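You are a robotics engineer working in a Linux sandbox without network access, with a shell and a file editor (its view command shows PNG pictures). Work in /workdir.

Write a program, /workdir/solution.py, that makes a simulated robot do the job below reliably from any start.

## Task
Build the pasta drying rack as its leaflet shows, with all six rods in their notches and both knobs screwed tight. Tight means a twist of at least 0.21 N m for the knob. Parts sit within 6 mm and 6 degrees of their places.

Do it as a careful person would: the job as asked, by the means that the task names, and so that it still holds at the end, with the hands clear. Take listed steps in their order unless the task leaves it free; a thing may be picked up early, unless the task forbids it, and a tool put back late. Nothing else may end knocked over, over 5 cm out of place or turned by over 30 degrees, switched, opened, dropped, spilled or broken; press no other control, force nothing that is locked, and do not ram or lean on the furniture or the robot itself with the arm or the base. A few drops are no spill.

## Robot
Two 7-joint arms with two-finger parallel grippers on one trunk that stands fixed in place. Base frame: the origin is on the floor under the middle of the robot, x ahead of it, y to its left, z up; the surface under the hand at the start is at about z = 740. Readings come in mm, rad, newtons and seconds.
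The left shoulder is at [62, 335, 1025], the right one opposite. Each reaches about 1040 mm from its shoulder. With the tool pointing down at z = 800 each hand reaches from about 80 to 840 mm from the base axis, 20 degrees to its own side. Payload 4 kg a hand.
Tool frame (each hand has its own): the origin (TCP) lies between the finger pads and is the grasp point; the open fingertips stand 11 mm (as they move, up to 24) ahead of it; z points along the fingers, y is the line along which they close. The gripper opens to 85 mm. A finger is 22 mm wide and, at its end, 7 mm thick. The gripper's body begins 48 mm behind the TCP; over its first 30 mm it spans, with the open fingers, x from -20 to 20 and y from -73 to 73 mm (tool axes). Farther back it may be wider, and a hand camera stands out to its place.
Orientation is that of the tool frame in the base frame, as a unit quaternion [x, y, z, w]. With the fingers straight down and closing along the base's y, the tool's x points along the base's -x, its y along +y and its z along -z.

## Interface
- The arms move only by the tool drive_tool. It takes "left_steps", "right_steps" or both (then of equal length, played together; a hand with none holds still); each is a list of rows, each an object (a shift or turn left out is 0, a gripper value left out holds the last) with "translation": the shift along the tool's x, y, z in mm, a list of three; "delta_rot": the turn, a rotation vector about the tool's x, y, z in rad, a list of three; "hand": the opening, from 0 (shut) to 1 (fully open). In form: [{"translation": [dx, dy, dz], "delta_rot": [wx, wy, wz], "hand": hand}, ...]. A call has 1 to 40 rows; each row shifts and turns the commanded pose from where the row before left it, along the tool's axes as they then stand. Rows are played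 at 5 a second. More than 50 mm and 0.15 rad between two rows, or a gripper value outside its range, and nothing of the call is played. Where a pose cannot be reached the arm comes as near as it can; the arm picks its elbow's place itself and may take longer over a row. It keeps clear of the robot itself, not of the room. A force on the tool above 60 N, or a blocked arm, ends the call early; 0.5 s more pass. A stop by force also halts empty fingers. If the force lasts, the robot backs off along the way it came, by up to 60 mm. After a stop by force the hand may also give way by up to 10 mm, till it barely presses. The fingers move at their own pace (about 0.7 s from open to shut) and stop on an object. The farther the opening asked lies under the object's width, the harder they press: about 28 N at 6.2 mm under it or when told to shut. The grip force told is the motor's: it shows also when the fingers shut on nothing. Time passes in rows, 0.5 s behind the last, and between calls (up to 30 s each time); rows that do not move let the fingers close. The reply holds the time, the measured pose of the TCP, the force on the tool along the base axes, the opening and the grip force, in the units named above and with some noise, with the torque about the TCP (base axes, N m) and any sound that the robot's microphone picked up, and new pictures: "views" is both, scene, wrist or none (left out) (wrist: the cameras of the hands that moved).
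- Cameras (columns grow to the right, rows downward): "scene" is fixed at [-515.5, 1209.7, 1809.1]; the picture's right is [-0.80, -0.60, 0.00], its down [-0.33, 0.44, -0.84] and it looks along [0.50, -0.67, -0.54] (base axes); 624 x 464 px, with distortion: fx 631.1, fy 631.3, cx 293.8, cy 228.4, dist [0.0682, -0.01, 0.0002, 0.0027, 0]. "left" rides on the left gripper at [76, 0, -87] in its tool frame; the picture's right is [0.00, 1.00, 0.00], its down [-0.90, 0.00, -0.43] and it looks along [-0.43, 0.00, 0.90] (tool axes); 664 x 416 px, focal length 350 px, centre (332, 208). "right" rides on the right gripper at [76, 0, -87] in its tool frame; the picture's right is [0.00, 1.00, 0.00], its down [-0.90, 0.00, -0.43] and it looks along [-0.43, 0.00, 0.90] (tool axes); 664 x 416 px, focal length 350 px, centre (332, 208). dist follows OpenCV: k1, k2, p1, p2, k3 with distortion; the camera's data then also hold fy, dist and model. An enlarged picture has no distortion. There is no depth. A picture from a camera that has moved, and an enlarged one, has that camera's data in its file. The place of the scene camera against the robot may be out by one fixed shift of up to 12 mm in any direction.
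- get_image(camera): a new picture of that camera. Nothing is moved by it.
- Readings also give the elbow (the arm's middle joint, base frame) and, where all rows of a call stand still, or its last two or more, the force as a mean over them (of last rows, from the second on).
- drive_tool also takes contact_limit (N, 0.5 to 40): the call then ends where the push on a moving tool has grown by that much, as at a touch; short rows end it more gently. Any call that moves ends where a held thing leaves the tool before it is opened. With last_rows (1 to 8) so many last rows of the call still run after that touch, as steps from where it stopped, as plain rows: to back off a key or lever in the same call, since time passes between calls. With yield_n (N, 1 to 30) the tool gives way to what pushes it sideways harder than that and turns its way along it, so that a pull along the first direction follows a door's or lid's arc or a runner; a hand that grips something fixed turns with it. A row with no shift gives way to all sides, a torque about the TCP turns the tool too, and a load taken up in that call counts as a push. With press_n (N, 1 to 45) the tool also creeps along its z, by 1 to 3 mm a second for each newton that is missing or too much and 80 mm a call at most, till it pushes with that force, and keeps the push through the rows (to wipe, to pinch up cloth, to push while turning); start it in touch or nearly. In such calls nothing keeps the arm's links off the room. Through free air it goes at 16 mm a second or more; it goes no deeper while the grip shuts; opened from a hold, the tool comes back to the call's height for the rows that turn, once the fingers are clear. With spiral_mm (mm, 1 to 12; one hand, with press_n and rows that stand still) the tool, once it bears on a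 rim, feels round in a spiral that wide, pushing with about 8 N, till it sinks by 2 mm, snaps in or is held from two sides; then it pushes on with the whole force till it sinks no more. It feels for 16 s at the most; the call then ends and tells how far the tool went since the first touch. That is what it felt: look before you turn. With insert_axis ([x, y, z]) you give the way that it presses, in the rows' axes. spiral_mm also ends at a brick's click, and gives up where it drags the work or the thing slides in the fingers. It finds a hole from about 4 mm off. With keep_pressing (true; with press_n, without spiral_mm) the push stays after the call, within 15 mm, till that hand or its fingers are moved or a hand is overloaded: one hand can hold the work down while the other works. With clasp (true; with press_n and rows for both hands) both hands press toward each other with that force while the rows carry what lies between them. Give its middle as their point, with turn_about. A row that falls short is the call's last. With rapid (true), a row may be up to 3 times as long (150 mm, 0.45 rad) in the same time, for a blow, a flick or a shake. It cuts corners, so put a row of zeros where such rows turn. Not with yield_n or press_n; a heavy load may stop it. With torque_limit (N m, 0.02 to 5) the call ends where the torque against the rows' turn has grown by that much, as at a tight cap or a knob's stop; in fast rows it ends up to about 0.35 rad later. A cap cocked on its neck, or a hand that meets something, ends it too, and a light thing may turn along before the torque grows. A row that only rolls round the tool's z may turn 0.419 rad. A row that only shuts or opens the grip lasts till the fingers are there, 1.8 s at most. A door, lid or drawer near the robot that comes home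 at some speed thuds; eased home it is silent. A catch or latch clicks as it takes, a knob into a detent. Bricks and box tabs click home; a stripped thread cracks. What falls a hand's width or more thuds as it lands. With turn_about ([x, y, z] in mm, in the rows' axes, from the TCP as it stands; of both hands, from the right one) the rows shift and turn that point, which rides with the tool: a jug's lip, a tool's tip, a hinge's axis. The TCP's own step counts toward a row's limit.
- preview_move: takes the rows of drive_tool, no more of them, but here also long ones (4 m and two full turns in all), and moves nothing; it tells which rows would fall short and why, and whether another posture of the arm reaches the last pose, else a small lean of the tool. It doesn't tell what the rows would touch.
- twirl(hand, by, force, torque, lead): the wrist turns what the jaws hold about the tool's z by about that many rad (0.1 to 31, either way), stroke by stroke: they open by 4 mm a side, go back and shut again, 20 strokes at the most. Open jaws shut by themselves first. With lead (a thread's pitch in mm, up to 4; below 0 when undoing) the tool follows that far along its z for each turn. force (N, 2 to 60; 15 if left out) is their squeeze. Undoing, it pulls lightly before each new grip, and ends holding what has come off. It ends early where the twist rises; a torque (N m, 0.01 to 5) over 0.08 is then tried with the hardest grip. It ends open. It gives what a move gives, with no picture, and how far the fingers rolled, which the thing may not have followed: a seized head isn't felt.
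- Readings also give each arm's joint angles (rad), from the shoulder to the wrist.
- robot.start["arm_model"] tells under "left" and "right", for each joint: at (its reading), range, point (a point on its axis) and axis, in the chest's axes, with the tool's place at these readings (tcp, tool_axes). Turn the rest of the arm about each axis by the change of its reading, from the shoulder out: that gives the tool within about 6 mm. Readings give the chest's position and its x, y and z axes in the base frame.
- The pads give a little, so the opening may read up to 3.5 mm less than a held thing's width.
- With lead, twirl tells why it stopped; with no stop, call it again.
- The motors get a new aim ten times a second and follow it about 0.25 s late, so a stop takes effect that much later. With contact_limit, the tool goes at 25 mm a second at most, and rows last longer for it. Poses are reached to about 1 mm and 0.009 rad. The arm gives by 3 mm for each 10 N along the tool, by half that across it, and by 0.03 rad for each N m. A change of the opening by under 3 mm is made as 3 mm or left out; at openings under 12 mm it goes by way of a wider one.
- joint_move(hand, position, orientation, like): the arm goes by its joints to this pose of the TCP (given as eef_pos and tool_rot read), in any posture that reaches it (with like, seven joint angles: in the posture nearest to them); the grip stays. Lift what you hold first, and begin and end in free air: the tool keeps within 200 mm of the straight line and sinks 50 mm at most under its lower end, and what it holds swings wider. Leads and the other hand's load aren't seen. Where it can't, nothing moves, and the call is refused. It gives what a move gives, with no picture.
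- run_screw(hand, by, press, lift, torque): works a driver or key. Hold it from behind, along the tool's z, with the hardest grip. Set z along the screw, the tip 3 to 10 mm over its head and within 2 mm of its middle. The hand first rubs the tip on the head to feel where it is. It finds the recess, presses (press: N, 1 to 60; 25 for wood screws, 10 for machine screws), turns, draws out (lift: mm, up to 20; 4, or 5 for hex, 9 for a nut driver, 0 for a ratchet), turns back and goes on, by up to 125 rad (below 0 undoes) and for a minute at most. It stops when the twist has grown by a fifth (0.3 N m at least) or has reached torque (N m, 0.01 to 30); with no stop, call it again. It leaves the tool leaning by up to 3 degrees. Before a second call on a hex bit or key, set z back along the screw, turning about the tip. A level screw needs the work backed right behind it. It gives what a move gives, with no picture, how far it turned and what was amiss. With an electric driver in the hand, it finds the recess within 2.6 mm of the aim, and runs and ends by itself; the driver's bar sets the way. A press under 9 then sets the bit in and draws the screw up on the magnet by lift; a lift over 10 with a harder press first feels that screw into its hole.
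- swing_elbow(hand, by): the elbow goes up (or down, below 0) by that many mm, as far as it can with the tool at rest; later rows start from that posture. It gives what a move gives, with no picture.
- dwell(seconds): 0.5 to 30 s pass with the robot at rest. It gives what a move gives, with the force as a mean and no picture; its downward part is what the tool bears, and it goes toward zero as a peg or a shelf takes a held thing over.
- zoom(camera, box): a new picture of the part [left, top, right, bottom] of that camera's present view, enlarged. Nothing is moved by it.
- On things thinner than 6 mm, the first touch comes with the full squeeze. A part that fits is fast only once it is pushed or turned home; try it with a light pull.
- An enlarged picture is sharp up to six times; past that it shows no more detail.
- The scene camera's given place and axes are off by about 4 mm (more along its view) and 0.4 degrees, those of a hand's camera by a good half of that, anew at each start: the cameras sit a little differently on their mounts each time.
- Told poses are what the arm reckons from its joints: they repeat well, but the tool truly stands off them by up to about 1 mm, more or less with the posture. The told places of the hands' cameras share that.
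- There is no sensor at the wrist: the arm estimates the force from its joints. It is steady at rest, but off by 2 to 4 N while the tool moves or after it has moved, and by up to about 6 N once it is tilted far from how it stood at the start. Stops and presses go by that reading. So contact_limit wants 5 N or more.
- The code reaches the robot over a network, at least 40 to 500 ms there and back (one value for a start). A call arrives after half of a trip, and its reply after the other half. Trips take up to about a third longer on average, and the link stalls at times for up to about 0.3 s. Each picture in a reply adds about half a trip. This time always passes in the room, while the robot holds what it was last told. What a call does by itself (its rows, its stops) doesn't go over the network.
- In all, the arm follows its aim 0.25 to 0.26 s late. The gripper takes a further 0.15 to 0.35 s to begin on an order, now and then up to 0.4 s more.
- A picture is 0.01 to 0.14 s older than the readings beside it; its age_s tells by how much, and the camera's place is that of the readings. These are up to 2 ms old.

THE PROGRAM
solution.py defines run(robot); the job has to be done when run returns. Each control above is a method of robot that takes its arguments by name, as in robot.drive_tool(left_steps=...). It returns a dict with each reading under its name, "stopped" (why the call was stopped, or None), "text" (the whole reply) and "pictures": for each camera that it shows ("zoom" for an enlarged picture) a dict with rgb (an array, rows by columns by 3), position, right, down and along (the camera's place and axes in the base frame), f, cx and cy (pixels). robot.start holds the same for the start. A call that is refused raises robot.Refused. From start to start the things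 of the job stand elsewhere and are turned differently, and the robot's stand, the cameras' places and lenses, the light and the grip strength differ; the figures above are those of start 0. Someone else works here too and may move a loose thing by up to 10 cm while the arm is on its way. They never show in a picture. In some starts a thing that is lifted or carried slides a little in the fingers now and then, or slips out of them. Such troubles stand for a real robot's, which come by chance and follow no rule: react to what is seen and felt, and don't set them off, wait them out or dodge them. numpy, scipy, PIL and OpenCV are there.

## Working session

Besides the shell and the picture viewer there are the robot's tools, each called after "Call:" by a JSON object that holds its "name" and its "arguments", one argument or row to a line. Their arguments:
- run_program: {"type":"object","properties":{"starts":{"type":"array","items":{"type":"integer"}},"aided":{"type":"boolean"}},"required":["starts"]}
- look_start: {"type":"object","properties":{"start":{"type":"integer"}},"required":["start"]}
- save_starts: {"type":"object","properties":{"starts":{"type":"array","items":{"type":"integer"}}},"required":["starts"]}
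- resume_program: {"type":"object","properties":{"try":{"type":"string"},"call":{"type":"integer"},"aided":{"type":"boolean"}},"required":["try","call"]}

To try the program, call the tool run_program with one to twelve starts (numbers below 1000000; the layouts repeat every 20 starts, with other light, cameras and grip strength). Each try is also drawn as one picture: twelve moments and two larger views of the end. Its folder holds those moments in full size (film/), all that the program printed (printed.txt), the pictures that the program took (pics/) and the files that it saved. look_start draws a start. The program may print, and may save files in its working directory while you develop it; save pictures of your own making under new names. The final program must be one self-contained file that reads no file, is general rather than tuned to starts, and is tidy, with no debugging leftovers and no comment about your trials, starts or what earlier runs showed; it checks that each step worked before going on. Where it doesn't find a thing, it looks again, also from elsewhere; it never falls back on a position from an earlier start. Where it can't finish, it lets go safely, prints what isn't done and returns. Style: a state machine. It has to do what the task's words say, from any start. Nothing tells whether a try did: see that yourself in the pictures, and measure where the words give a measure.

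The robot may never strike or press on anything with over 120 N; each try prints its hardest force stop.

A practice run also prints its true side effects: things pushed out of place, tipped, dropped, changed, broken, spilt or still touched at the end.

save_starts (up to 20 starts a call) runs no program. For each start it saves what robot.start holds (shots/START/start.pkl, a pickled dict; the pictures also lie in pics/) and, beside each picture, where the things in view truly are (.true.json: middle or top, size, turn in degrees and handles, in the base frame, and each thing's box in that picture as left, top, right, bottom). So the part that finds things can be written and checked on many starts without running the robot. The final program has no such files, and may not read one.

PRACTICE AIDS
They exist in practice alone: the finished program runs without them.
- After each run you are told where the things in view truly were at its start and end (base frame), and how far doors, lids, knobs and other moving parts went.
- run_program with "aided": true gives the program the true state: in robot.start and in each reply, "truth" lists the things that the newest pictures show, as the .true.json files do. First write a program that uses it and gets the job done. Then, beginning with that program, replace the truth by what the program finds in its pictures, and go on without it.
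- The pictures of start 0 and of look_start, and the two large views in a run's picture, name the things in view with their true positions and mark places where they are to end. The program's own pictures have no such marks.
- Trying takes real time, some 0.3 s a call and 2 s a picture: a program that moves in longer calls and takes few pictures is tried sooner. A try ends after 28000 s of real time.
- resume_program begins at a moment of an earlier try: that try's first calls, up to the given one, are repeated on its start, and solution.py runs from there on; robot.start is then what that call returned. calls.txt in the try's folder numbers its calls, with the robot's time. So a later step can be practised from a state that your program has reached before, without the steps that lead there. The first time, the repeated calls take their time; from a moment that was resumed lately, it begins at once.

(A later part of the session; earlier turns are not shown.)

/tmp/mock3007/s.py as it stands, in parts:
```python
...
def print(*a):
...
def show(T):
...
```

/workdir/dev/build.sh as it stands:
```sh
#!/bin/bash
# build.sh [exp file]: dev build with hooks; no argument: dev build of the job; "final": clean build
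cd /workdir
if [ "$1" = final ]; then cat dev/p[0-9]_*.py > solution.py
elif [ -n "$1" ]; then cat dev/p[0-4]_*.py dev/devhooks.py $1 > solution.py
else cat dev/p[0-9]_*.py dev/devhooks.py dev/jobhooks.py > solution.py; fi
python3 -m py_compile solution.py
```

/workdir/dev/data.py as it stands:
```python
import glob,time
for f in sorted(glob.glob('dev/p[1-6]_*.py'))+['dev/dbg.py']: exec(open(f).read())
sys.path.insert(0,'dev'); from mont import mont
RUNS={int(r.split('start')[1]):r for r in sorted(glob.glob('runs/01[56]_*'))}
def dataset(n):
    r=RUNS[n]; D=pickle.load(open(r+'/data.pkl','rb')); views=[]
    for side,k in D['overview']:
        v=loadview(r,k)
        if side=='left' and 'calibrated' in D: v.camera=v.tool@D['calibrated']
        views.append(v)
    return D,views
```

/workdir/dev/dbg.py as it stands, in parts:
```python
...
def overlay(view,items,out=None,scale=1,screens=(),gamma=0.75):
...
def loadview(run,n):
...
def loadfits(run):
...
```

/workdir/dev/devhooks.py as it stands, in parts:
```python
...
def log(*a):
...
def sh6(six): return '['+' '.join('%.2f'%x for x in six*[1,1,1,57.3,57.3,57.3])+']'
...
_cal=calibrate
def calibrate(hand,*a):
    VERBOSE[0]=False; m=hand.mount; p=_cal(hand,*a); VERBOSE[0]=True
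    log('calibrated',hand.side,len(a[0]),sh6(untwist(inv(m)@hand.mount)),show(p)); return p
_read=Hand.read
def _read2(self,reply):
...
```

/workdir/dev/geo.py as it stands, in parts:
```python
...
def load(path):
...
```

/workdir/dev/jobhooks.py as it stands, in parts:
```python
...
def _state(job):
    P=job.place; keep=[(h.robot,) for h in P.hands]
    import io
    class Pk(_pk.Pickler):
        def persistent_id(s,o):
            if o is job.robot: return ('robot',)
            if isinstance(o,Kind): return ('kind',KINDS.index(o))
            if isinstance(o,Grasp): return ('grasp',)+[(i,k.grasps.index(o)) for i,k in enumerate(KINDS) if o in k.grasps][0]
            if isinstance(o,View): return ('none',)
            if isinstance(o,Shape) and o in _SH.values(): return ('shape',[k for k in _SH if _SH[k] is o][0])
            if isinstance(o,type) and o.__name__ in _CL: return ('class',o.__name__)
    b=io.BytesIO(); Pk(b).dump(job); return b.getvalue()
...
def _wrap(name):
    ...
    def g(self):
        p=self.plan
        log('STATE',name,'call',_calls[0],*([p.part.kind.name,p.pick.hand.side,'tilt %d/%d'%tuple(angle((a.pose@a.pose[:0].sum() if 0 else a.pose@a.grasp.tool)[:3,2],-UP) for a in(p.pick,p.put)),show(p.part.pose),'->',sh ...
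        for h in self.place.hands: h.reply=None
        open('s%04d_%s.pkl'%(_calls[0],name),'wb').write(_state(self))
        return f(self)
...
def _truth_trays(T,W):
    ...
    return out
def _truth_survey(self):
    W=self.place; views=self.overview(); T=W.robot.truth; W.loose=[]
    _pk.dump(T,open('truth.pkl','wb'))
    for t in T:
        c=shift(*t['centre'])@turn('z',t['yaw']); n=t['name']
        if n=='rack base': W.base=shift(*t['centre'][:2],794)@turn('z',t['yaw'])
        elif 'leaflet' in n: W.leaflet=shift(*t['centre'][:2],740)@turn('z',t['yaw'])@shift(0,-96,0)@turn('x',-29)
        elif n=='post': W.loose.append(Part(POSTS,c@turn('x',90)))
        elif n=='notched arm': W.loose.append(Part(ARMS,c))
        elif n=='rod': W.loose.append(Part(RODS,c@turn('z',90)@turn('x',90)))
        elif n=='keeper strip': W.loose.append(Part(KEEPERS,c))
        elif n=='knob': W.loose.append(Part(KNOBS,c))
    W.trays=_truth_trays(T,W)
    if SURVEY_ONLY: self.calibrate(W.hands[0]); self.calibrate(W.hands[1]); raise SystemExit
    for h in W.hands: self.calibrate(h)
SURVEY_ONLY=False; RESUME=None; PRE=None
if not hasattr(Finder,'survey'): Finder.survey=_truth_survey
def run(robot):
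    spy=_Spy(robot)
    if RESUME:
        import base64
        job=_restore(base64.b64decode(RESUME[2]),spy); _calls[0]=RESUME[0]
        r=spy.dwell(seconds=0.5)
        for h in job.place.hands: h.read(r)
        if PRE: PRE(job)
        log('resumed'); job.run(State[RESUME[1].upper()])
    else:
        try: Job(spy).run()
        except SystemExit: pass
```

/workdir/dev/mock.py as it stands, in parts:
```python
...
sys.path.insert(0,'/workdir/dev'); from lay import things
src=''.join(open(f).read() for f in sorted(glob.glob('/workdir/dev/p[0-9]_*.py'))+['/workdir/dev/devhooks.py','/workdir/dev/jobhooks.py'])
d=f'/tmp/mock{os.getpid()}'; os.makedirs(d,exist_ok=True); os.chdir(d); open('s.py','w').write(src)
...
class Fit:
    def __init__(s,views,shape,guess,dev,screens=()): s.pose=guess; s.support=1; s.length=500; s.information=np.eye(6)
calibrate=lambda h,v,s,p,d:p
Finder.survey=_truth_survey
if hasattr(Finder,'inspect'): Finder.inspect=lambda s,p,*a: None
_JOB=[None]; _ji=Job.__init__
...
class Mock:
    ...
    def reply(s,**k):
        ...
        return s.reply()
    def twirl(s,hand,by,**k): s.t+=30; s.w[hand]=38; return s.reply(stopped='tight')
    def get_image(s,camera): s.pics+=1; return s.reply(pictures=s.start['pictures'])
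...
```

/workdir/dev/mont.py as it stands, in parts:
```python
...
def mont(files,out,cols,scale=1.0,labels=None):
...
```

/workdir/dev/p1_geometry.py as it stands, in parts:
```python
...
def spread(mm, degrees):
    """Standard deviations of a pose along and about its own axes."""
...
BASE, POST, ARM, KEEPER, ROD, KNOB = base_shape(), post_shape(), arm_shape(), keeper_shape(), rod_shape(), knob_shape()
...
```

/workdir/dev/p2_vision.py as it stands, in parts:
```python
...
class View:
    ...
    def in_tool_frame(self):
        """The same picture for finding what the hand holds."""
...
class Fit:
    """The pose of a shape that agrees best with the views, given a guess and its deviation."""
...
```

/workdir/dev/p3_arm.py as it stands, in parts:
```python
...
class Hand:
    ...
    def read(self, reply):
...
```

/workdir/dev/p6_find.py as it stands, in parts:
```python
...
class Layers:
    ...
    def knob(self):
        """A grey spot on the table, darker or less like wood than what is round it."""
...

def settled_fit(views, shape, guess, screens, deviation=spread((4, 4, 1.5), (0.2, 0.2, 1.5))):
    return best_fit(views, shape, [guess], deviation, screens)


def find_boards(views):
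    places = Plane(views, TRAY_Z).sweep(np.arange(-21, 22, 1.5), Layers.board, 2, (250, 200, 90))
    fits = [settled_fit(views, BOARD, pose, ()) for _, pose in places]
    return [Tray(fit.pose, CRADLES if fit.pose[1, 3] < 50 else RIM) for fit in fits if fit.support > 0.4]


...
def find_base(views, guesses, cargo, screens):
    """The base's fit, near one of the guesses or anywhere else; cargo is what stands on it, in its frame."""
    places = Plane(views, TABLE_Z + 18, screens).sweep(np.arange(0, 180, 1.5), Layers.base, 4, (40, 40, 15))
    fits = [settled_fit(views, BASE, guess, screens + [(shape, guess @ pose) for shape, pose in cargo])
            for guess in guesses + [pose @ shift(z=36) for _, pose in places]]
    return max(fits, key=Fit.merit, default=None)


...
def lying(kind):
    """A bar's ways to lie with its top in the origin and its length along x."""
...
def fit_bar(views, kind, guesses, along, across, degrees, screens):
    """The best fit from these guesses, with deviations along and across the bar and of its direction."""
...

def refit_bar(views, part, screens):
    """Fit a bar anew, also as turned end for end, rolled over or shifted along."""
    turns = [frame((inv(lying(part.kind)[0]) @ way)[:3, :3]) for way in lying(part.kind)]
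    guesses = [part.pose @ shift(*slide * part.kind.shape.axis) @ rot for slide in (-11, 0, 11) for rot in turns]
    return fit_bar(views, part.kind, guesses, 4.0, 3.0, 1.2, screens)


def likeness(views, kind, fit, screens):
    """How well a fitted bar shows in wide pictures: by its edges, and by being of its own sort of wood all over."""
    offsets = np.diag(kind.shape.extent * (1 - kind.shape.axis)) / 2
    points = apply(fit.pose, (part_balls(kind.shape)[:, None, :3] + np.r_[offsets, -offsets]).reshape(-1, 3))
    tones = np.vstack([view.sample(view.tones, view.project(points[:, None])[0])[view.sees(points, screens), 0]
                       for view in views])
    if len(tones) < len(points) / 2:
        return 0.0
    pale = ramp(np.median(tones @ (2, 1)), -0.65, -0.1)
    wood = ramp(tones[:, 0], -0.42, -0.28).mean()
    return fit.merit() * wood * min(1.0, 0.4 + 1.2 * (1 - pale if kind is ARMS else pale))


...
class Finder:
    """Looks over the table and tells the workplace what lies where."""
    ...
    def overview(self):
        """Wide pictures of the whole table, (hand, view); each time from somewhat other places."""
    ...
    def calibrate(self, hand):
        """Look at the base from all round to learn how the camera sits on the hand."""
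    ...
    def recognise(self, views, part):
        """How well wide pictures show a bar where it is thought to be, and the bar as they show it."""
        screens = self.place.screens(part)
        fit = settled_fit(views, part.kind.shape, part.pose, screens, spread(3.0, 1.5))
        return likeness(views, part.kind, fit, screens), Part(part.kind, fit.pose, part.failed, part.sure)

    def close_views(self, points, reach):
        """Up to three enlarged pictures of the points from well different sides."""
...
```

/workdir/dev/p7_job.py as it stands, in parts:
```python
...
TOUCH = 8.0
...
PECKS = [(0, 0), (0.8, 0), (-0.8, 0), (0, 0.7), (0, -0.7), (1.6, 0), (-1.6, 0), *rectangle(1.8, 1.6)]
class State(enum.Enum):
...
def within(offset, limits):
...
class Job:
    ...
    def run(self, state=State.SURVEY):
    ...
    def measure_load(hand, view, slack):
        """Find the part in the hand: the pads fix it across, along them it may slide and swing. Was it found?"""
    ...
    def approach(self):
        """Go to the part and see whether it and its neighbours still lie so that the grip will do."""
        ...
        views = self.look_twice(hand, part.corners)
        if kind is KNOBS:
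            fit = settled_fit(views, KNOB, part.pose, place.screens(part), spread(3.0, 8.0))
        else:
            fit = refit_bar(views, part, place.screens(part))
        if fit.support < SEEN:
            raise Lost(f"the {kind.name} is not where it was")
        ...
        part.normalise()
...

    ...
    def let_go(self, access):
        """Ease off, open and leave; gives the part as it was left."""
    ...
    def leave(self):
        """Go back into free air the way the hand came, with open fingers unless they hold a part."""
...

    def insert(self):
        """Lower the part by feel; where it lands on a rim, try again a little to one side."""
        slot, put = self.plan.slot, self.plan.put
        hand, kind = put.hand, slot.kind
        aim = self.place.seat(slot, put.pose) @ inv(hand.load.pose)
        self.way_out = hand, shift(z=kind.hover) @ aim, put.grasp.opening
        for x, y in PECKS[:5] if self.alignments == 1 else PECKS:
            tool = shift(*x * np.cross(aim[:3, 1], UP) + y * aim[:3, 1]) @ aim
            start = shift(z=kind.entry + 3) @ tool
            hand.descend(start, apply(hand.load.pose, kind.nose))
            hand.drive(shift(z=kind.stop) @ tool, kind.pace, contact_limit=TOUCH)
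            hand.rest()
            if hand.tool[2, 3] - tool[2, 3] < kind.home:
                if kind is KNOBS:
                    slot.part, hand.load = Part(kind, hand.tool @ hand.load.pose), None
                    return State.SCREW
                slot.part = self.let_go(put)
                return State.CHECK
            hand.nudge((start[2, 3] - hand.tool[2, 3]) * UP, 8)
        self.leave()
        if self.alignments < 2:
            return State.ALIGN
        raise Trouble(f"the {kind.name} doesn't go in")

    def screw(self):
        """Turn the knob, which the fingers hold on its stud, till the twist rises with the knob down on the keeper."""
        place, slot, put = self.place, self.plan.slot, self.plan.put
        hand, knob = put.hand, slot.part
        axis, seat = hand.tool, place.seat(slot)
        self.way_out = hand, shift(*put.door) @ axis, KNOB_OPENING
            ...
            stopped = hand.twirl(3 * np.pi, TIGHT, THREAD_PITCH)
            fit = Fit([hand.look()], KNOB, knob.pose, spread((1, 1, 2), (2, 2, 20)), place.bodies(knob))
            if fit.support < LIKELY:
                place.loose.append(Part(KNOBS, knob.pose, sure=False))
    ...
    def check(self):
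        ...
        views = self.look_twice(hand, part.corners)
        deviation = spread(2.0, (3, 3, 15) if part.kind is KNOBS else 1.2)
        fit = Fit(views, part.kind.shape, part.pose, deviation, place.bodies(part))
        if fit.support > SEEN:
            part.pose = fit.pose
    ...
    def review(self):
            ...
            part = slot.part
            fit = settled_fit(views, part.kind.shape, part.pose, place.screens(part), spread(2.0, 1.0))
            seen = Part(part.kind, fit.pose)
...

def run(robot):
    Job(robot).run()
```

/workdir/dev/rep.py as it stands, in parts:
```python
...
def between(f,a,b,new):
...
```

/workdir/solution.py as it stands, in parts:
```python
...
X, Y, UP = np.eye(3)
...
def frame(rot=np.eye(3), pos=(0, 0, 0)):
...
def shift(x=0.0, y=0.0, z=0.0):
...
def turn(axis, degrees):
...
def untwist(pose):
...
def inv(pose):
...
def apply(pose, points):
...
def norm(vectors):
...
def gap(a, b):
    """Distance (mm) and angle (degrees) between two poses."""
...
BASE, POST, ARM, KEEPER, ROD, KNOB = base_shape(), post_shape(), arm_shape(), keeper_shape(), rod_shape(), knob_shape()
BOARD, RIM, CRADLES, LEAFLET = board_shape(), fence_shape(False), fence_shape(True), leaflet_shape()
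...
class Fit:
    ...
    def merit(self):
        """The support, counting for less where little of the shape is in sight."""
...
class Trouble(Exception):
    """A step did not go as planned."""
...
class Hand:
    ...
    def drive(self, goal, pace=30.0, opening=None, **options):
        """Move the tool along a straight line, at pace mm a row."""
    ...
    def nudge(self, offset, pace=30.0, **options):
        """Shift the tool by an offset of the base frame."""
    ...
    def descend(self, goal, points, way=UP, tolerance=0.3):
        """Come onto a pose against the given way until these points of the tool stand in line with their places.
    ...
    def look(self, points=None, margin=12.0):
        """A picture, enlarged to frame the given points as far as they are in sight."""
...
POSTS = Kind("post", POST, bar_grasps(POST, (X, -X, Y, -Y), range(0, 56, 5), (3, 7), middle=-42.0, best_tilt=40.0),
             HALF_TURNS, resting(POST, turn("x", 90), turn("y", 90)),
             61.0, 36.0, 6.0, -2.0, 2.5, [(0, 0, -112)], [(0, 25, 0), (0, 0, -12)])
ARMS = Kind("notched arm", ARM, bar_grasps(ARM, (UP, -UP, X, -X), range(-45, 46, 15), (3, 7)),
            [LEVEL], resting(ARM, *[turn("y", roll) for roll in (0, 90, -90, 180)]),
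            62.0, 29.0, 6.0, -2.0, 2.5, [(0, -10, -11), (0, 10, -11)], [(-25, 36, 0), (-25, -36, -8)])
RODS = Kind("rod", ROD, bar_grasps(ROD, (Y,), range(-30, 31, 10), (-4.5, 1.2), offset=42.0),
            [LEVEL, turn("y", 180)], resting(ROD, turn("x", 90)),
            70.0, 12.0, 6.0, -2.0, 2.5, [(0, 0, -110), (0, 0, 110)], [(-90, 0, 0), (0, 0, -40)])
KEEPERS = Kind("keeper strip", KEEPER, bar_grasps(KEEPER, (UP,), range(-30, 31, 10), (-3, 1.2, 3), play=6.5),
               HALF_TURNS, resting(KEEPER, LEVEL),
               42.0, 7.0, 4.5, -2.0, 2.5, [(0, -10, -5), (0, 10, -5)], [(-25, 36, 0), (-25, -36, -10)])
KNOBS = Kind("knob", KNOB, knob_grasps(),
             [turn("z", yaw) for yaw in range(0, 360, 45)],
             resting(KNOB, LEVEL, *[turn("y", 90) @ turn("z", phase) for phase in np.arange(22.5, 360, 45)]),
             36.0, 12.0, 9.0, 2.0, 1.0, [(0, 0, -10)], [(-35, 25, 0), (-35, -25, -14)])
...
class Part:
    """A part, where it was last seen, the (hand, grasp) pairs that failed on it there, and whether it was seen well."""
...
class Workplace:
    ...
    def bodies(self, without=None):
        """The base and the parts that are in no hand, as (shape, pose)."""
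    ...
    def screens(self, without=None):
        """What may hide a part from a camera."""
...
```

```bash
cd /workdir; export OMP_NUM_THREADS=1; cat > /tmp/a.py <<'E'
exec(open('dev/data.py').read())
r='runs/014_start15'; ims=[]
F=loadfits(r)
for a,b in ((19,20),(32,33)):
    pose=[f for f in F if f[0]==[a] and f[7]][-1][4]
    for k in (a,b):
        v=loadview(r,k); f=Fit([v.in_tool_frame()],KNOB,pose,spread((1,1,3),2)); print(k,show(f.pose),show(v.tool@f.pose),round(f.support,2),v.width)
        ims.append(overlay(v,[(KNOB,v.tool@f.pose)]))
mont(ims,'dev/m1.png',2,1)
E
python3 /tmp/a.py; grep -A14 'STATE screw call 758' runs/014_start15/log.txt | head -5 | cut -c1-200; grep 'knob over\|fit knob \[' runs/014_start15/log.txt | tail -14 | cut -c1-150
```

```text
19 [-0.61, -0.12, 19.91] [112.18, 0.59, 179.21] [464.99, 127.37, 1003.19] [-61.87, 0.77, -0.49] 0.84 29.6
20 [-0.57, -0.2, 15.84] [112.05, 0.66, 179.0] [505.7, 138.62, 986.06] [-61.38, 0.2, -0.03] 0.81 29.6
32 [0.38, -0.18, 18.44] [-112.65, 0.59, -179.55] [305.45, 238.81, 1002.47] [28.09, -0.35, -0.24] 0.84 29.6
33 [0.63, -0.14, 18.2] [-112.39, 0.38, -179.58] [284.56, 201.38, 985.91] [28.23, 0.05, -0.1] 0.84 29.6
1151.1 STATE screw call 758
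1160.0   descended [[-0.1, -0.59, -0.59]] dt 8.9
1163.1    STOP left stopped in row 12 (left hand): the force on the tool changed by as much as was asked; the commanded pose now lies on the row's line, as far along as t
1163.1   guarded left left [ 0.5 -0.2  6. ] F [ 0.8 -0.2 -0.4]
1164.2 ## knob over seat 6.00089951795826 [ 0.77 -0.2  -0.43]
1106.0    fit knob [26, 27] [504.9, 137.9, 979.4] [97.3, -0.5, -0.4] d [2.58 -2.12 0.59 0.78 1.07 -0.58] sup 0.82 len 599
1122.4    fit knob [28, 29] [289.9, 461.5, 760.0] [-149.0, 0.2, -0.2] d [-0.19 -0.47 -0.01 -0.23 0.16 0.02] sup 0.74 len 600
1164.2 ## knob over seat 6.00089951795826 [ 0.77 -0.2  -0.43]
1222.3 ## knob over seat 4.600899517958283 [ 0.39 -2.11  0.34] None
1223.4    fit knob [34] [284.5, 202.4, 984.5] [27.9, 0.5, -0.1] d [-0.66 -0.34 0.31 -0.26 -0.34 -0.64] sup 0.80 len 285
1278.7 ## knob over seat 4.00089951795826 [ 1.33 -0.06  0.64] None
1279.8    fit knob [35] [284.5, 202.4, 982.8] [27.9, 0.2, 0.0] d [-1.47 -0.24 -0.73 -0.41 -0.34 -0.78] sup 0.84 len 285
1346.6 ## knob over seat 4.00089951795826 [-0.76 -1.23 -0.37] None
1347.7    fit knob [36] [285.0, 204.0, 982.2] [-131.1, -1.1, 0.8] d [1.67 -1.36 -1.43 0.88 0.04 -5.66] sup 0.50 len 286
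1394.6 ## knob over seat 3.400899517958237 [ 0.2  -1.8   0.89] None
1395.7    fit knob [37] [286.1, 202.7, 980.8] [37.9, 0.3, 1.8] d [-2.99 -0.13 -2.09 0.72 0.46 -16.99] sup 0.57 len 301
1411.9 ## knob over seat 3.3008995179582143 [ 1.91 -1.57 -0.17] the twist at the wrist rose to the torque asked for
1413.0    fit knob [38] [284.2, 203.0, 979.2] [-41.2, -0.3, 0.7] d [-0.30 -3.14 -3.61 0.46 0.14 10.26] sup 0.83 len 302
1419.7    fit knob [39, 40] [283.4, 203.1, 981.2] [-47.9, 0.0, -0.4] d [-0.88 -3.76 -1.58 -0.68 0.35 3.61] sup 0.66 len 630
```

View /workdir/dev/m1.png

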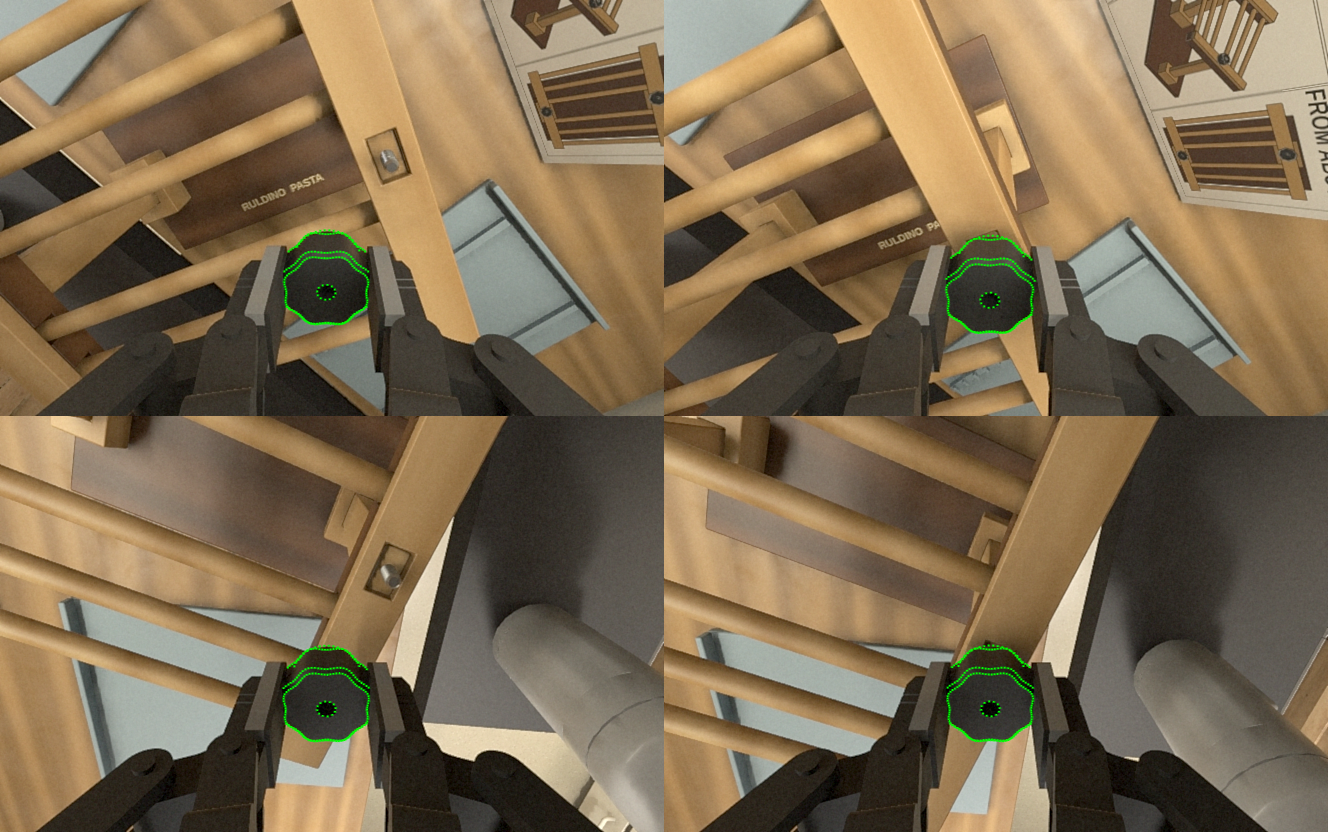

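```bash
cd /workdir; export OMP_NUM_THREADS=1; python3 - <<'E'
import sys; sys.path.insert(0,'dev'); from rep import *
between('p6_find.py','def refit_bar(','def likeness','''def refit(views, part, screens):
    """Fit a part anew, also as it might be mistaken: a bar end for end, rolled over or shifted along."""
    if part.kind is KNOBS:
        guesses = [part.pose @ turn("z", phase) for phase in (-15, 0, 15)]
        return best_fit(views, KNOB, guesses, spread(2.5, (5, 5, 6)), screens)
    turns = [frame((inv(lying(part.kind)[0]) @ way)[:3, :3]) for way in lying(part.kind)]
    guesses = [part.pose @ shift(*slide * part.kind.shape.axis) @ rot for slide in (-11, 0, 11) for rot in turns]
    return fit_bar(views, part.kind, guesses, 4.0, 3.0, 1.2, screens)


def confirm(views, part, screens):
    """Fit a part that should lie within a few millimetres of where it is thought to be."""
    if part.kind is KNOBS:
        return refit(views, part, screens)
    return best_fit(views, part.kind.shape, [part.pose], spread(2.5, 1.3), screens)


''')
s=open('dev/p6_find.py').read().replace('refit_bar','refit'); open('dev/p6_find.py','w').write(s)
rep('p6_find.py',('''def settled_fit(views, shape, guess, screens, deviation=spread((4, 4, 1.5), (0.2, 0.2, 1.5))):
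    return best_fit(views, shape, [guess], deviation, screens)
''','''def level_fit(views, shape, guess, screens):
    """The fit of a thing that stands flat on the table."""
    return best_fit(views, shape, [guess], spread((4, 4, 1.5), (0.2, 0.2, 1.5)), screens)
'''),('settled_fit(views, BOARD','level_fit(views, BOARD'),('settled_fit(views, BASE','level_fit(views, BASE'),
('settled_fit(views, part.kind.shape, part.pose, screens, spread(3.0, 1.5))','confirm(views, part, screens)'))
rep('p7_job.py',('''        if kind is KNOBS:
            fit = settled_fit(views, KNOB, part.pose, place.screens(part), spread(3.0, 8.0))
        else:
            fit = refit_bar(views, part, place.screens(part))
''','''        fit = refit(views, part, place.screens(part))
'''),('''            fit = Fit([hand.look()], KNOB, knob.pose, spread((1, 1, 2), (2, 2, 20)), place.bodies(knob))
''','''            fit = confirm([hand.look()], knob, place.screens(knob))
'''),('''        deviation = spread(2.0, (3, 3, 15) if part.kind is KNOBS else 1.2)
        fit = Fit(views, part.kind.shape, part.pose, deviation, place.bodies(part))
''','''        fit = confirm(views, part, place.screens(part))
'''),('settled_fit(views, part.kind.shape, part.pose, place.screens(part), spread(2.0, 1.0))','confirm(views, part, place.screens(part))'))
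between('p7_job.py','    def insert(self):','    def screw(self):','''    def insert(self):
        """Lower the part by feel; where it lands on a rim, try again a little to one side."""
        slot, put = self.plan.slot, self.plan.put
        hand, kind = put.hand, slot.kind
        seat = self.place.seat(slot, put.pose)
        for x, y in PECKS[:5] if self.alignments == 1 else PECKS:
            tool = seat @ inv(hand.load.pose)
            self.way_out = hand, shift(z=kind.hover) @ tool, put.grasp.opening
            tool = shift(*x * np.cross(tool[:3, 1], UP) + y * tool[:3, 1]) @ tool
            hand.descend(shift(z=kind.entry + 3) @ tool, apply(hand.load.pose, kind.nose))
            hand.drive(shift(z=kind.stop) @ tool, kind.pace, contact_limit=TOUCH)
            held = hand.load.pose
            self.measure_load(hand, hand.look(), 2.5)
            if within(gap(held, hand.load.pose), (2.5, 3.0)):
                hand.load.pose = held
            height = apply(hand.tool @ hand.load.pose, kind.nose)[:, 2].max() - apply(seat, kind.nose)[:, 2].max()
            if height < kind.home:
                if kind is KNOBS:
                    slot.part, slot.tight, hand.load = Part(kind, hand.tool @ hand.load.pose), False, None
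                    return State.SCREW
                slot.part = self.let_go(put)
                return State.CHECK
            hand.nudge(max(kind.entry + 3 - height, 3) * UP, 8)
        self.leave()
        if self.alignments < 2:
            return State.ALIGN
        raise Trouble(f"the {kind.name} doesn't go in")

''')
s=open('dev/jobhooks.py').read()
s=s.replace("if name=='pick' else []","if name=='approach' else []")
a=s.index('def _truth_survey'); b=s.index('def run(robot)')
s=s[:a]+'''def _truth_survey(self):
    W=self.place; views=self.overview(); T=W.robot.truth; W.loose=[]
    for t in T:
        c=shift(*t['centre'])@turn('z',t['yaw']); n=t['name']
        if n=='rack base': W.base=shift(*t['centre'][:2],794)@turn('z',t['yaw'])
        elif 'leaflet' in n: W.leaflet=shift(*t['centre'][:2],740)@turn('z',t['yaw'])@shift(0,-96,0)@turn('x',-29)
        elif n=='post': W.loose.append(Part(POSTS,c@turn('x',90)))
        elif n=='notched arm': W.loose.append(Part(ARMS,c))
        elif n=='rod': W.loose.append(Part(RODS,c@turn('z',90)@turn('x',90)))
        elif n=='keeper strip': W.loose.append(Part(KEEPERS,c))
        elif n=='knob': W.loose.append(Part(KNOBS,c if t['tilt']<60 else c@turn('y',90)@turn('z',22.5),sure=False))
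    W.trays=_truth_trays(T,W)
    for h in list(self.uncalibrated): self.calibrate(h)
def _quiet(f):
    def g(*a,**k):
        v=VERBOSE[0]; VERBOSE[0]=False
        try: return f(*a,**k)
        finally: VERBOSE[0]=v
    return g
_bf=_quiet(best_fit)
def best_fit(views,shape,guesses,deviation,screens):
    f=_bf(views,shape,guesses,deviation,screens)
    if VERBOSE[0]:
        ns=[getattr(v,'n',0) for v in views]; g=min(guesses,key=lambda g:sum(gap(g,f.pose)))
        log('   best',shape.name,ns,show(f.pose),'d',sh6(untwist(inv(g)@f.pose)),'sup %.2f len %d'%(f.support,f.length))
        _pk.dump((ns,shape.name,g,deviation,f.pose,[(s.name,p) for s,p in screens],f.support,False),_fits); _fits.flush()
    return f
find_bars=_quiet(find_bars)
_fp=Finder.find_parts
def _fp2(self,views):
    W=self.place; t=_tm.process_time()
    _pk.dump(dict(views=[(v.n,v.camera) for v in views],truth=W.robot.truth,state=_state(W)),open('survey%d.pkl'%self.surveys,'wb'))
    _fp(self,views)
    log('FOUND %.0fs'%(_tm.process_time()-t),len(W.built),'built;',len(W.trays),'trays; base',show(W.base))
    for p in W.loose:
        e=[norm(p.pose[:3,3]-t['centre']) for t in W.robot.truth if t['name']==p.kind.name]
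        log('     ',p.kind.name,show(p.pose),'q %.2f'%getattr(p,'quality',0),'err %.0f'%min(e) if e else '')
    if SURVEY_ONLY: raise SystemExit
Finder.find_parts=_fp2
SURVEY_ONLY=False; RESUME=None; PRE=None
'''+s[b:]
s=s.replace("    P=job.place; keep=[(h.robot,) for h in P.hands]\n","    for h in getattr(job,'place',job).hands: h.reply=None\n").replace("        for h in self.place.hands: h.reply=None\n        open","        open")
open('dev/jobhooks.py','w').write(s)
rep('devhooks.py',("VERBOSE[0]=False; m=hand.mount; p=_cal(hand,*a); VERBOSE[0]=True","VERBOSE[0]=False; m=hand.mount\n    try: p=_cal(hand,*a)\n    finally: VERBOSE[0]=True"))
rep('mock.py',("s.information=np.eye(6)\n","s.information=np.eye(6); s.shape=shape\n    def merit(s): return 1\n"),
("if hasattr(Finder,'inspect'): Finder.inspect=lambda s,p,*a: None","refit=lambda v,p,s:Fit(v,p.kind.shape,p.pose,0)\ndef _insp(s,p):\n    log('inspect',len(s.close_views(p.corners,220))); p.sure=True; return True\nFinder.inspect=_insp"),
("s.w[hand]=38; return s.reply(stopped='tight')","s.w[hand]=45; return s.reply(stopped='torque')"))
E
dev/build.sh; echo "SURVEY_ONLY=True" >> solution.py; timeout 500 python3 dev/mock.py 15 4
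```

```text
The rack is built and both knobs are tight.
15 sim 960 s, calls 674, pics 140, real 16 s, built 14 /tmp/mock4131
The rack is built and both knobs are tight.
4 sim 1173 s, calls 781, pics 153, real 72 s, built 14 /tmp/mock4131
```

Call:
{"name": "run_program", "arguments": {
  "starts": [40,41,42,43,44,45,46,47],
  "aided": true
}}

```text
start 40: the program ran to its end; ended at 141 s after 59 calls; force stops 0; side effects: none; picture: runs/017_start40/film.png
truly, at the start (base frame, mm): rack base middle [403.0, 39.0, 767.0], turned -166.0 degrees; post middle [446.0, 255.0, 764.0], turned 90.0 degrees; notched arm middle [449.0, 385.0, 761.0], turned -90.0 degrees; keeper strip middle [497.0, -256.0, 763.0], turned 177.0 degrees; post middle [446.0, 317.0, 764.0], turned 90.0 degrees; notched arm middle [435.0, 463.0, 761.0], turned 71.0 degrees; keeper strip middle [542.0, -258.0, 763.0], turned 177.0 degrees; rod middle [268.0, -246.0, 764.0], turned -93.0 degrees; rod middle [305.0, -247.0, 764.0], turned -93.0 degrees; rod middle [342.0, -249.0, 764.0], turned -93.0 degrees; rod middle [379.0, -251.0, 764.0], turned -93.0 degrees; rod middle [416.0, -253.0, 764.0], turned -93.0 degrees; rod middle [453.0, -254.0, 764.0], turned -93.0 degrees; knob middle [265.0, 431.0, 760.0], turned -77.0 degrees; knob middle [245.0, 215.0, 752.0], turned 122.0 degrees; rod board middle [409.0, -252.0, 753.0], turned -93.0 degrees
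truly, at the end (base frame, mm): rack base middle [403.0, 39.0, 767.0], turned -166.0 degrees; post middle [446.0, 255.0, 764.0], turned 90.0 degrees; notched arm middle [449.0, 385.0, 761.0], turned -90.0 degrees; keeper strip middle [497.0, -256.0, 763.0], turned 177.0 degrees; post middle [446.0, 317.0, 764.0], turned 90.0 degrees; notched arm middle [435.0, 463.0, 761.0], turned 71.0 degrees; keeper strip middle [542.0, -258.0, 763.0], turned 177.0 degrees; rod middle [268.0, -246.0, 764.0], turned -93.0 degrees; rod middle [305.0, -247.0, 764.0], turned -93.0 degrees; rod middle [342.0, -249.0, 764.0], turned -93.0 degrees; rod middle [379.0, -251.0, 764.0], turned -93.0 degrees; rod middle [416.0, -253.0, 764.0], turned -93.0 degrees; rod middle [453.0, -254.0, 764.0], turned -93.0 degrees; knob middle [265.0, 431.0, 760.0], turned -77.0 degrees; knob middle [245.0, 215.0, 752.0], turned 122.0 degrees; rod board middle [409.0, -252.0, 753.0], turned -93.0 degrees

start 41: the program ran to its end; ended at 139 s after 58 calls; force stops 0; side effects: none; picture: runs/017_start41/film.png
truly, at the start (base frame, mm): rack base middle [417.0, 122.0, 767.0], turned -88.0 degrees; post middle [446.0, 355.0, 764.0], turned 90.0 degrees; notched arm middle [449.0, 485.0, 761.0], turned -90.0 degrees; keeper strip middle [493.0, -178.0, 763.0], turned -175.0 degrees; post middle [446.0, 417.0, 764.0], turned 90.0 degrees; notched arm middle [449.0, 549.0, 761.0], turned -90.0 degrees; keeper strip middle [538.0, -174.0, 763.0], turned -175.0 degrees; rod middle [264.0, -196.0, 764.0], turned -85.0 degrees; rod middle [301.0, -193.0, 764.0], turned -85.0 degrees; rod middle [338.0, -190.0, 764.0], turned -85.0 degrees; rod middle [375.0, -187.0, 764.0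], turned -85.0 degrees; rod middle [412.0, -184.0, 764.0], turned -85.0 degrees; rod middle [449.0, -181.0, 764.0], turned -85.0 degrees; knob middle [243.0, 527.0, 755.0], turned -12.0 degrees; knob middle [259.0, 409.0, 760.0], turned 90.0 degrees; rod board middle [405.0, -185.0, 753.0], turned -85.0 degrees
truly, at the end (base frame, mm): rack base middle [417.0, 122.0, 767.0], turned -88.0 degrees; post middle [446.0, 355.0, 764.0], turned 90.0 degrees; notched arm middle [449.0, 485.0, 761.0], turned -90.0 degrees; keeper strip middle [493.0, -178.0, 763.0], turned -175.0 degrees; post middle [446.0, 417.0, 764.0], turned 90.0 degrees; notched arm middle [449.0, 549.0, 761.0], turned -90.0 degrees; keeper strip middle [538.0, -174.0, 763.0], turned -175.0 degrees; rod middle [264.0, -196.0, 764.0], turned -85.0 degrees; rod middle [301.0, -193.0, 764.0], turned -85.0 degrees; rod middle [338.0, -190.0, 764.0], turned -85.0 degrees; rod middle [375.0, -187.0, 764.0], turned -85.0 degrees; rod middle [412.0, -184.0, 764.0], turned -85.0 degrees; rod middle [449.0, -181.0, 764.0], turned -85.0 degrees; knob middle [243.0, 527.0, 755.0], turned -12.0 degrees; knob middle [259.0, 409.0, 760.0], turned 90.0 degrees; rod board middle [405.0, -185.0, 753.0], turned -85.0 degrees

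start 42: the program ran to its end; ended at 139 s after 57 calls; force stops 0; side effects: none; picture: runs/017_start42/film.png
truly, at the start (base frame, mm): rack base middle [396.0, 149.0, 767.0], turned -105.0 degrees; post middle [444.0, 362.0, 764.0], turned 92.0 degrees; notched arm middle [441.0, 492.0, 761.0], turned -88.0 degrees; keeper strip middle [516.0, -227.0, 763.0], turned 178.0 degrees; post middle [441.0, 424.0, 764.0], turned 92.0 degrees; notched arm middle [363.0, 587.0, 761.0], turned 93.0 degrees; keeper strip middle [561.0, -229.0, 763.0], turned 178.0 degrees; rod middle [287.0, -219.0, 764.0], turned -92.0 degrees; rod middle [324.0, -220.0, 764.0], turned -92.0 degrees; rod middle [361.0, -222.0, 764.0], turned -92.0 degrees; rod middle [398.0, -223.0, 764.0], turned -92.0 degrees; rod middle [435.0, -224.0, 764.0], turned -92.0 degrees; rod middle [472.0, -226.0, 764.0], turned -92.0 degrees; knob middle [299.0, 376.0, 760.0], turned -174.0 degrees; knob middle [250.0, 414.0, 760.0], turned 1.0 degrees; rod board middle [428.0, -224.0, 753.0], turned -92.0 degrees
truly, at the end (base frame, mm): rack base middle [396.0, 149.0, 767.0], turned -105.0 degrees; post middle [444.0, 362.0, 764.0], turned 92.0 degrees; notched arm middle [441.0, 492.0, 761.0], turned -88.0 degrees; keeper strip middle [516.0, -227.0, 763.0], turned 178.0 degrees; post middle [441.0, 424.0, 764.0], turned 92.0 degrees; notched arm middle [363.0, 587.0, 761.0], turned 93.0 degrees; keeper strip middle [561.0, -229.0, 763.0], turned 178.0 degrees; rod middle [287.0, -219.0, 764.0], turned -92.0 degrees; rod middle [324.0, -220.0, 764.0], turned -92.0 degrees; rod middle [361.0, -222.0, 764.0], turned -92.0 degrees; rod middle [398.0, -223.0, 764.0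], turned -92.0 degrees; rod middle [435.0, -224.0, 764.0], turned -92.0 degrees; rod middle [472.0, -226.0, 764.0], turned -92.0 degrees; knob middle [299.0, 376.0, 760.0], turned -174.0 degrees; knob middle [250.0, 414.0, 760.0], turned 1.0 degrees; pasta rack leaflet middle [728.0, 135.0, 873.0], turned -93.0 degrees

start 43: the program ran to its end; ended at 128 s after 56 calls; force stops 0; side effects: none; picture: runs/017_start43/film.png
truly, at the start (base frame, mm): rack base middle [436.0, 143.0, 767.0], turned -84.0 degrees; post middle [446.0, 355.0, 764.0], turned 90.0 degrees; notched arm middle [449.0, 485.0, 761.0], turned -90.0 degrees; keeper strip middle [501.0, -165.0, 763.0], turned 179.0 degrees; post middle [446.0, 417.0, 764.0], turned 90.0 degrees; notched arm middle [240.0, 556.0, 757.0], turned -174.0 degrees; keeper strip middle [546.0, -166.0, 763.0], turned 179.0 degrees; rod middle [272.0, -161.0, 764.0], turned -91.0 degrees; rod middle [309.0, -162.0, 764.0], turned -91.0 degrees; rod middle [346.0, -162.0, 764.0], turned -91.0 degrees; rod middle [383.0, -163.0, 764.0], turned -91.0 degrees; rod middle [419.0, -163.0, 764.0], turned -91.0 degrees; rod middle [456.0, -164.0, 764.0], turned -91.0 degrees; knob middle [283.0, 340.0, 760.0], turned 66.0 degrees; knob middle [520.0, 602.0, 755.0], turned 172.0 degrees; rod board middle [413.0, -163.0, 753.0], turned -91.0 degrees
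truly, at the end (base frame, mm): rack base middle [436.0, 143.0, 767.0], turned -84.0 degrees; post middle [446.0, 355.0, 764.0], turned 90.0 degrees; notched arm middle [449.0, 485.0, 761.0], turned -90.0 degrees; keeper strip middle [501.0, -165.0, 763.0], turned 179.0 degrees; post middle [446.0, 417.0, 764.0], turned 90.0 degrees; notched arm middle [240.0, 556.0, 757.0], turned -174.0 degrees; keeper strip middle [546.0, -166.0, 763.0], turned 179.0 degrees; rod middle [272.0, -161.0, 764.0], turned -91.0 degrees; rod middle [309.0, -162.0, 764.0], turned -91.0 degrees; rod middle [346.0, -162.0, 764.0], turned -91.0 degrees; rod middle [383.0, -163.0, 764.0], turned -91.0 degrees; rod middle [419.0, -163.0, 764.0], turned -91.0 degrees; rod middle [456.0, -164.0, 764.0], turned -91.0 degrees; knob middle [283.0, 340.0, 760.0], turned 66.0 degrees; knob middle [520.0, 602.0, 755.0], turned 172.0 degrees; rod board middle [413.0, -163.0, 753.0], turned -91.0 degrees

start 44: the program ran to its end; ended at 153 s after 58 calls; force stops 0; side effects: none; picture: runs/017_start44/film.png
truly, at the start (base frame, mm): rack base middle [386.0, 133.0, 767.0], turned 163.0 degrees; post middle [431.0, 362.0, 764.0], turned 88.0 degrees; notched arm middle [438.0, 492.0, 761.0], turned -92.0 degrees; keeper strip middle [506.0, -185.0, 763.0], turned 180.0 degrees; post middle [433.0, 424.0, 764.0], turned 88.0 degrees; notched arm middle [349.0, 594.0, 761.0], turned 91.0 degrees; keeper strip middle [551.0, -185.0, 763.0], turned 180.0 degrees; rod middle [277.0, -184.0, 764.0], turned -90.0 degrees; rod middle [314.0, -184.0, 764.0], turned -90.0 degrees; rod middle [351.0, -184.0, 764.0], turned -90.0 degrees; rod middle [388.0, -184.0, 764.0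], turned -90.0 degrees; rod middle [425.0, -184.0, 764.0], turned -90.0 degrees; rod middle [462.0, -185.0, 764.0], turned -90.0 degrees; knob middle [285.0, 399.0, 760.0], turned 25.0 degrees; knob middle [235.0, 311.0, 755.0], turned -170.0 degrees; rod board middle [418.0, -184.0, 753.0], turned -90.0 degrees
truly, at the end (base frame, mm): rack base middle [386.0, 133.0, 767.0], turned 163.0 degrees; post middle [431.0, 362.0, 764.0], turned 88.0 degrees; notched arm middle [438.0, 492.0, 761.0], turned -92.0 degrees; keeper strip middle [506.0, -185.0, 763.0], turned 180.0 degrees; post middle [433.0, 424.0, 764.0], turned 88.0 degrees; notched arm middle [349.0, 594.0, 761.0], turned 91.0 degrees; keeper strip middle [551.0, -185.0, 763.0], turned 180.0 degrees; rod middle [277.0, -184.0, 764.0], turned -90.0 degrees; rod middle [314.0, -184.0, 764.0], turned -90.0 degrees; rod middle [351.0, -184.0, 764.0], turned -90.0 degrees; rod middle [388.0, -184.0, 764.0], turned -90.0 degrees; rod middle [425.0, -184.0, 764.0], turned -90.0 degrees; rod middle [462.0, -185.0, 764.0], turned -90.0 degrees; knob middle [285.0, 399.0, 760.0], turned 25.0 degrees; knob middle [235.0, 311.0, 755.0], turned -170.0 degrees; rod board middle [418.0, -184.0, 753.0], turned -90.0 degrees

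start 45: the program ran to its end; ended at 130 s after 56 calls; force stops 0; side effects: none; picture: runs/017_start45/film.png
truly, at the start (base frame, mm): rack base middle [445.0, 125.0, 767.0], turned -163.0 degrees; post middle [496.0, 305.0, 764.0], turned 90.0 degrees; notched arm middle [499.0, 435.0, 761.0], turned -90.0 degrees; keeper strip middle [541.0, -162.0, 763.0], turned -178.0 degrees; post middle [496.0, 367.0, 764.0], turned 90.0 degrees; notched arm middle [545.0, 523.0, 761.0], turned -68.0 degrees; keeper strip middle [586.0, -160.0, 763.0], turned -178.0 degrees; rod middle [312.0, -171.0, 764.0], turned -88.0 degrees; rod middle [349.0, -170.0, 764.0], turned -88.0 degrees; rod middle [386.0, -168.0, 764.0], turned -88.0 degrees; rod middle [423.0, -167.0, 764.0], turned -88.0 degrees; rod middle [460.0, -165.0, 764.0], turned -88.0 degrees; rod middle [497.0, -164.0, 764.0], turned -88.0 degrees; knob middle [285.0, 299.0, 755.0], turned -84.0 degrees; knob middle [366.0, 522.0, 760.0], turned -76.0 degrees; pasta rack leaflet middle [787.0, 122.0, 873.0], turned -76.0 degrees
truly, at the end (base frame, mm): rack base middle [445.0, 125.0, 767.0], turned -163.0 degrees; post middle [496.0, 305.0, 764.0], turned 90.0 degrees; notched arm middle [499.0, 435.0, 761.0], turned -90.0 degrees; keeper strip middle [541.0, -162.0, 763.0], turned -178.0 degrees; post middle [496.0, 367.0, 764.0], turned 90.0 degrees; notched arm middle [545.0, 523.0, 761.0], turned -68.0 degrees; keeper strip middle [586.0, -160.0, 763.0], turned -178.0 degrees; rod middle [312.0, -171.0, 764.0], turned -88.0 degrees; rod middle [349.0, -170.0, 764.0], turned -88.0 degrees; rod middle [386.0, -168.0, 764.0], turned -88.0 degrees; rod middle [423.0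, -167.0, 764.0], turned -88.0 degrees; rod middle [460.0, -165.0, 764.0], turned -88.0 degrees; knob middle [285.0, 299.0, 755.0], turned -84.0 degrees; knob middle [366.0, 522.0, 760.0], turned -76.0 degrees; rod board middle [453.0, -166.0, 753.0], turned -88.0 degrees; pasta rack leaflet middle [787.0, 122.0, 873.0], turned -76.0 degrees

start 46: the program ran to its end; ended at 132 s after 56 calls; force stops 0; side effects: none; picture: runs/017_start46/film.png
truly, at the start (base frame, mm): rack base middle [456.0, 164.0, 767.0], turned 29.0 degrees; post middle [496.0, 355.0, 764.0], turned 90.0 degrees; notched arm middle [499.0, 485.0, 761.0], turned -90.0 degrees; keeper strip middle [548.0, -167.0, 763.0], turned 177.0 degrees; post middle [496.0, 417.0, 764.0], turned 90.0 degrees; notched arm middle [503.0, 588.0, 761.0], turned -120.0 degrees; keeper strip middle [593.0, -169.0, 763.0], turned 177.0 degrees; rod middle [319.0, -155.0, 764.0], turned -93.0 degrees; rod middle [356.0, -157.0, 764.0], turned -93.0 degrees; rod middle [393.0, -159.0, 764.0], turned -93.0 degrees; rod middle [430.0, -161.0, 764.0], turned -93.0 degrees; rod middle [467.0, -163.0, 764.0], turned -93.0 degrees; rod middle [504.0, -164.0, 764.0], turned -93.0 degrees; knob middle [305.0, 606.0, 755.0], turned 8.0 degrees; knob middle [347.0, 483.0, 760.0], turned -34.0 degrees; rod board middle [460.0, -162.0, 753.0], turned -93.0 degrees
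truly, at the end (base frame, mm): rack base middle [456.0, 164.0, 767.0], turned 29.0 degrees; post middle [496.0, 355.0, 764.0], turned 90.0 degrees; notched arm middle [499.0, 485.0, 761.0], turned -90.0 degrees; keeper strip middle [548.0, -167.0, 763.0], turned 177.0 degrees; post middle [496.0, 417.0, 764.0], turned 90.0 degrees; notched arm middle [503.0, 588.0, 761.0], turned -120.0 degrees; keeper strip middle [593.0, -169.0, 763.0], turned 177.0 degrees; rod middle [319.0, -155.0, 764.0], turned -93.0 degrees; rod middle [356.0, -157.0, 764.0], turned -93.0 degrees; rod middle [393.0, -159.0, 764.0], turned -93.0 degrees; rod middle [430.0, -161.0, 764.0], turned -93.0 degrees; rod middle [467.0, -163.0, 764.0], turned -93.0 degrees; rod middle [504.0, -164.0, 764.0], turned -93.0 degrees; knob middle [305.0, 606.0, 755.0], turned 8.0 degrees; knob middle [347.0, 483.0, 760.0], turned -34.0 degrees; rod board middle [460.0, -162.0, 753.0], turned -93.0 degrees

start 47: the program ran to its end; ended at 132 s after 57 calls; force stops 0; side effects: none; picture: runs/017_start47/film.png
truly, at the start (base frame, mm): rack base middle [432.0, 129.0, 767.0], turned -94.0 degrees; post middle [437.0, 346.0, 764.0], turned 89.0 degrees; notched arm middle [442.0, 476.0, 761.0], turned -91.0 degrees; keeper strip middle [487.0, -195.0, 763.0], turned 178.0 degrees; post middle [438.0, 408.0, 764.0], turned 89.0 degrees; notched arm middle [383.0, 559.0, 761.0], turned 111.0 degrees; keeper strip middle [532.0, -196.0, 763.0], turned 178.0 degrees; rod middle [258.0, -189.0, 764.0], turned -92.0 degrees; rod middle [295.0, -190.0, 764.0], turned -92.0 degrees; rod middle [332.0, -191.0, 764.0], turned -92.0 degrees; rod middle [369.0, -192.0, 764.0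], turned -92.0 degrees; rod middle [406.0, -193.0, 764.0], turned -92.0 degrees; rod middle [443.0, -194.0, 764.0], turned -92.0 degrees; knob middle [287.0, 303.0, 755.0], turned -180.0 degrees; knob middle [250.0, 452.0, 760.0], turned -17.0 degrees; pasta rack leaflet middle [719.0, 216.0, 873.0], turned -82.0 degrees
truly, at the end (base frame, mm): rack base middle [432.0, 129.0, 767.0], turned -94.0 degrees; post middle [437.0, 346.0, 764.0], turned 89.0 degrees; notched arm middle [442.0, 476.0, 761.0], turned -91.0 degrees; keeper strip middle [487.0, -195.0, 763.0], turned 178.0 degrees; post middle [438.0, 408.0, 764.0], turned 89.0 degrees; notched arm middle [383.0, 559.0, 761.0], turned 111.0 degrees; keeper strip middle [532.0, -196.0, 763.0], turned 178.0 degrees; rod middle [332.0, -191.0, 764.0], turned -92.0 degrees; rod middle [369.0, -192.0, 764.0], turned -92.0 degrees; rod middle [406.0, -193.0, 764.0], turned -92.0 degrees; rod middle [443.0, -194.0, 764.0], turned -92.0 degrees; knob middle [287.0, 303.0, 755.0], turned -180.0 degrees; knob middle [250.0, 452.0, 760.0], turned -17.0 degrees; rod board middle [399.0, -193.0, 753.0], turned -92.0 degrees; pasta rack leaflet middle [719.0, 216.0, 873.0], turned -82.0 degrees; post board middle [412.0, 447.0, 753.0], turned -91.0 degrees
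```

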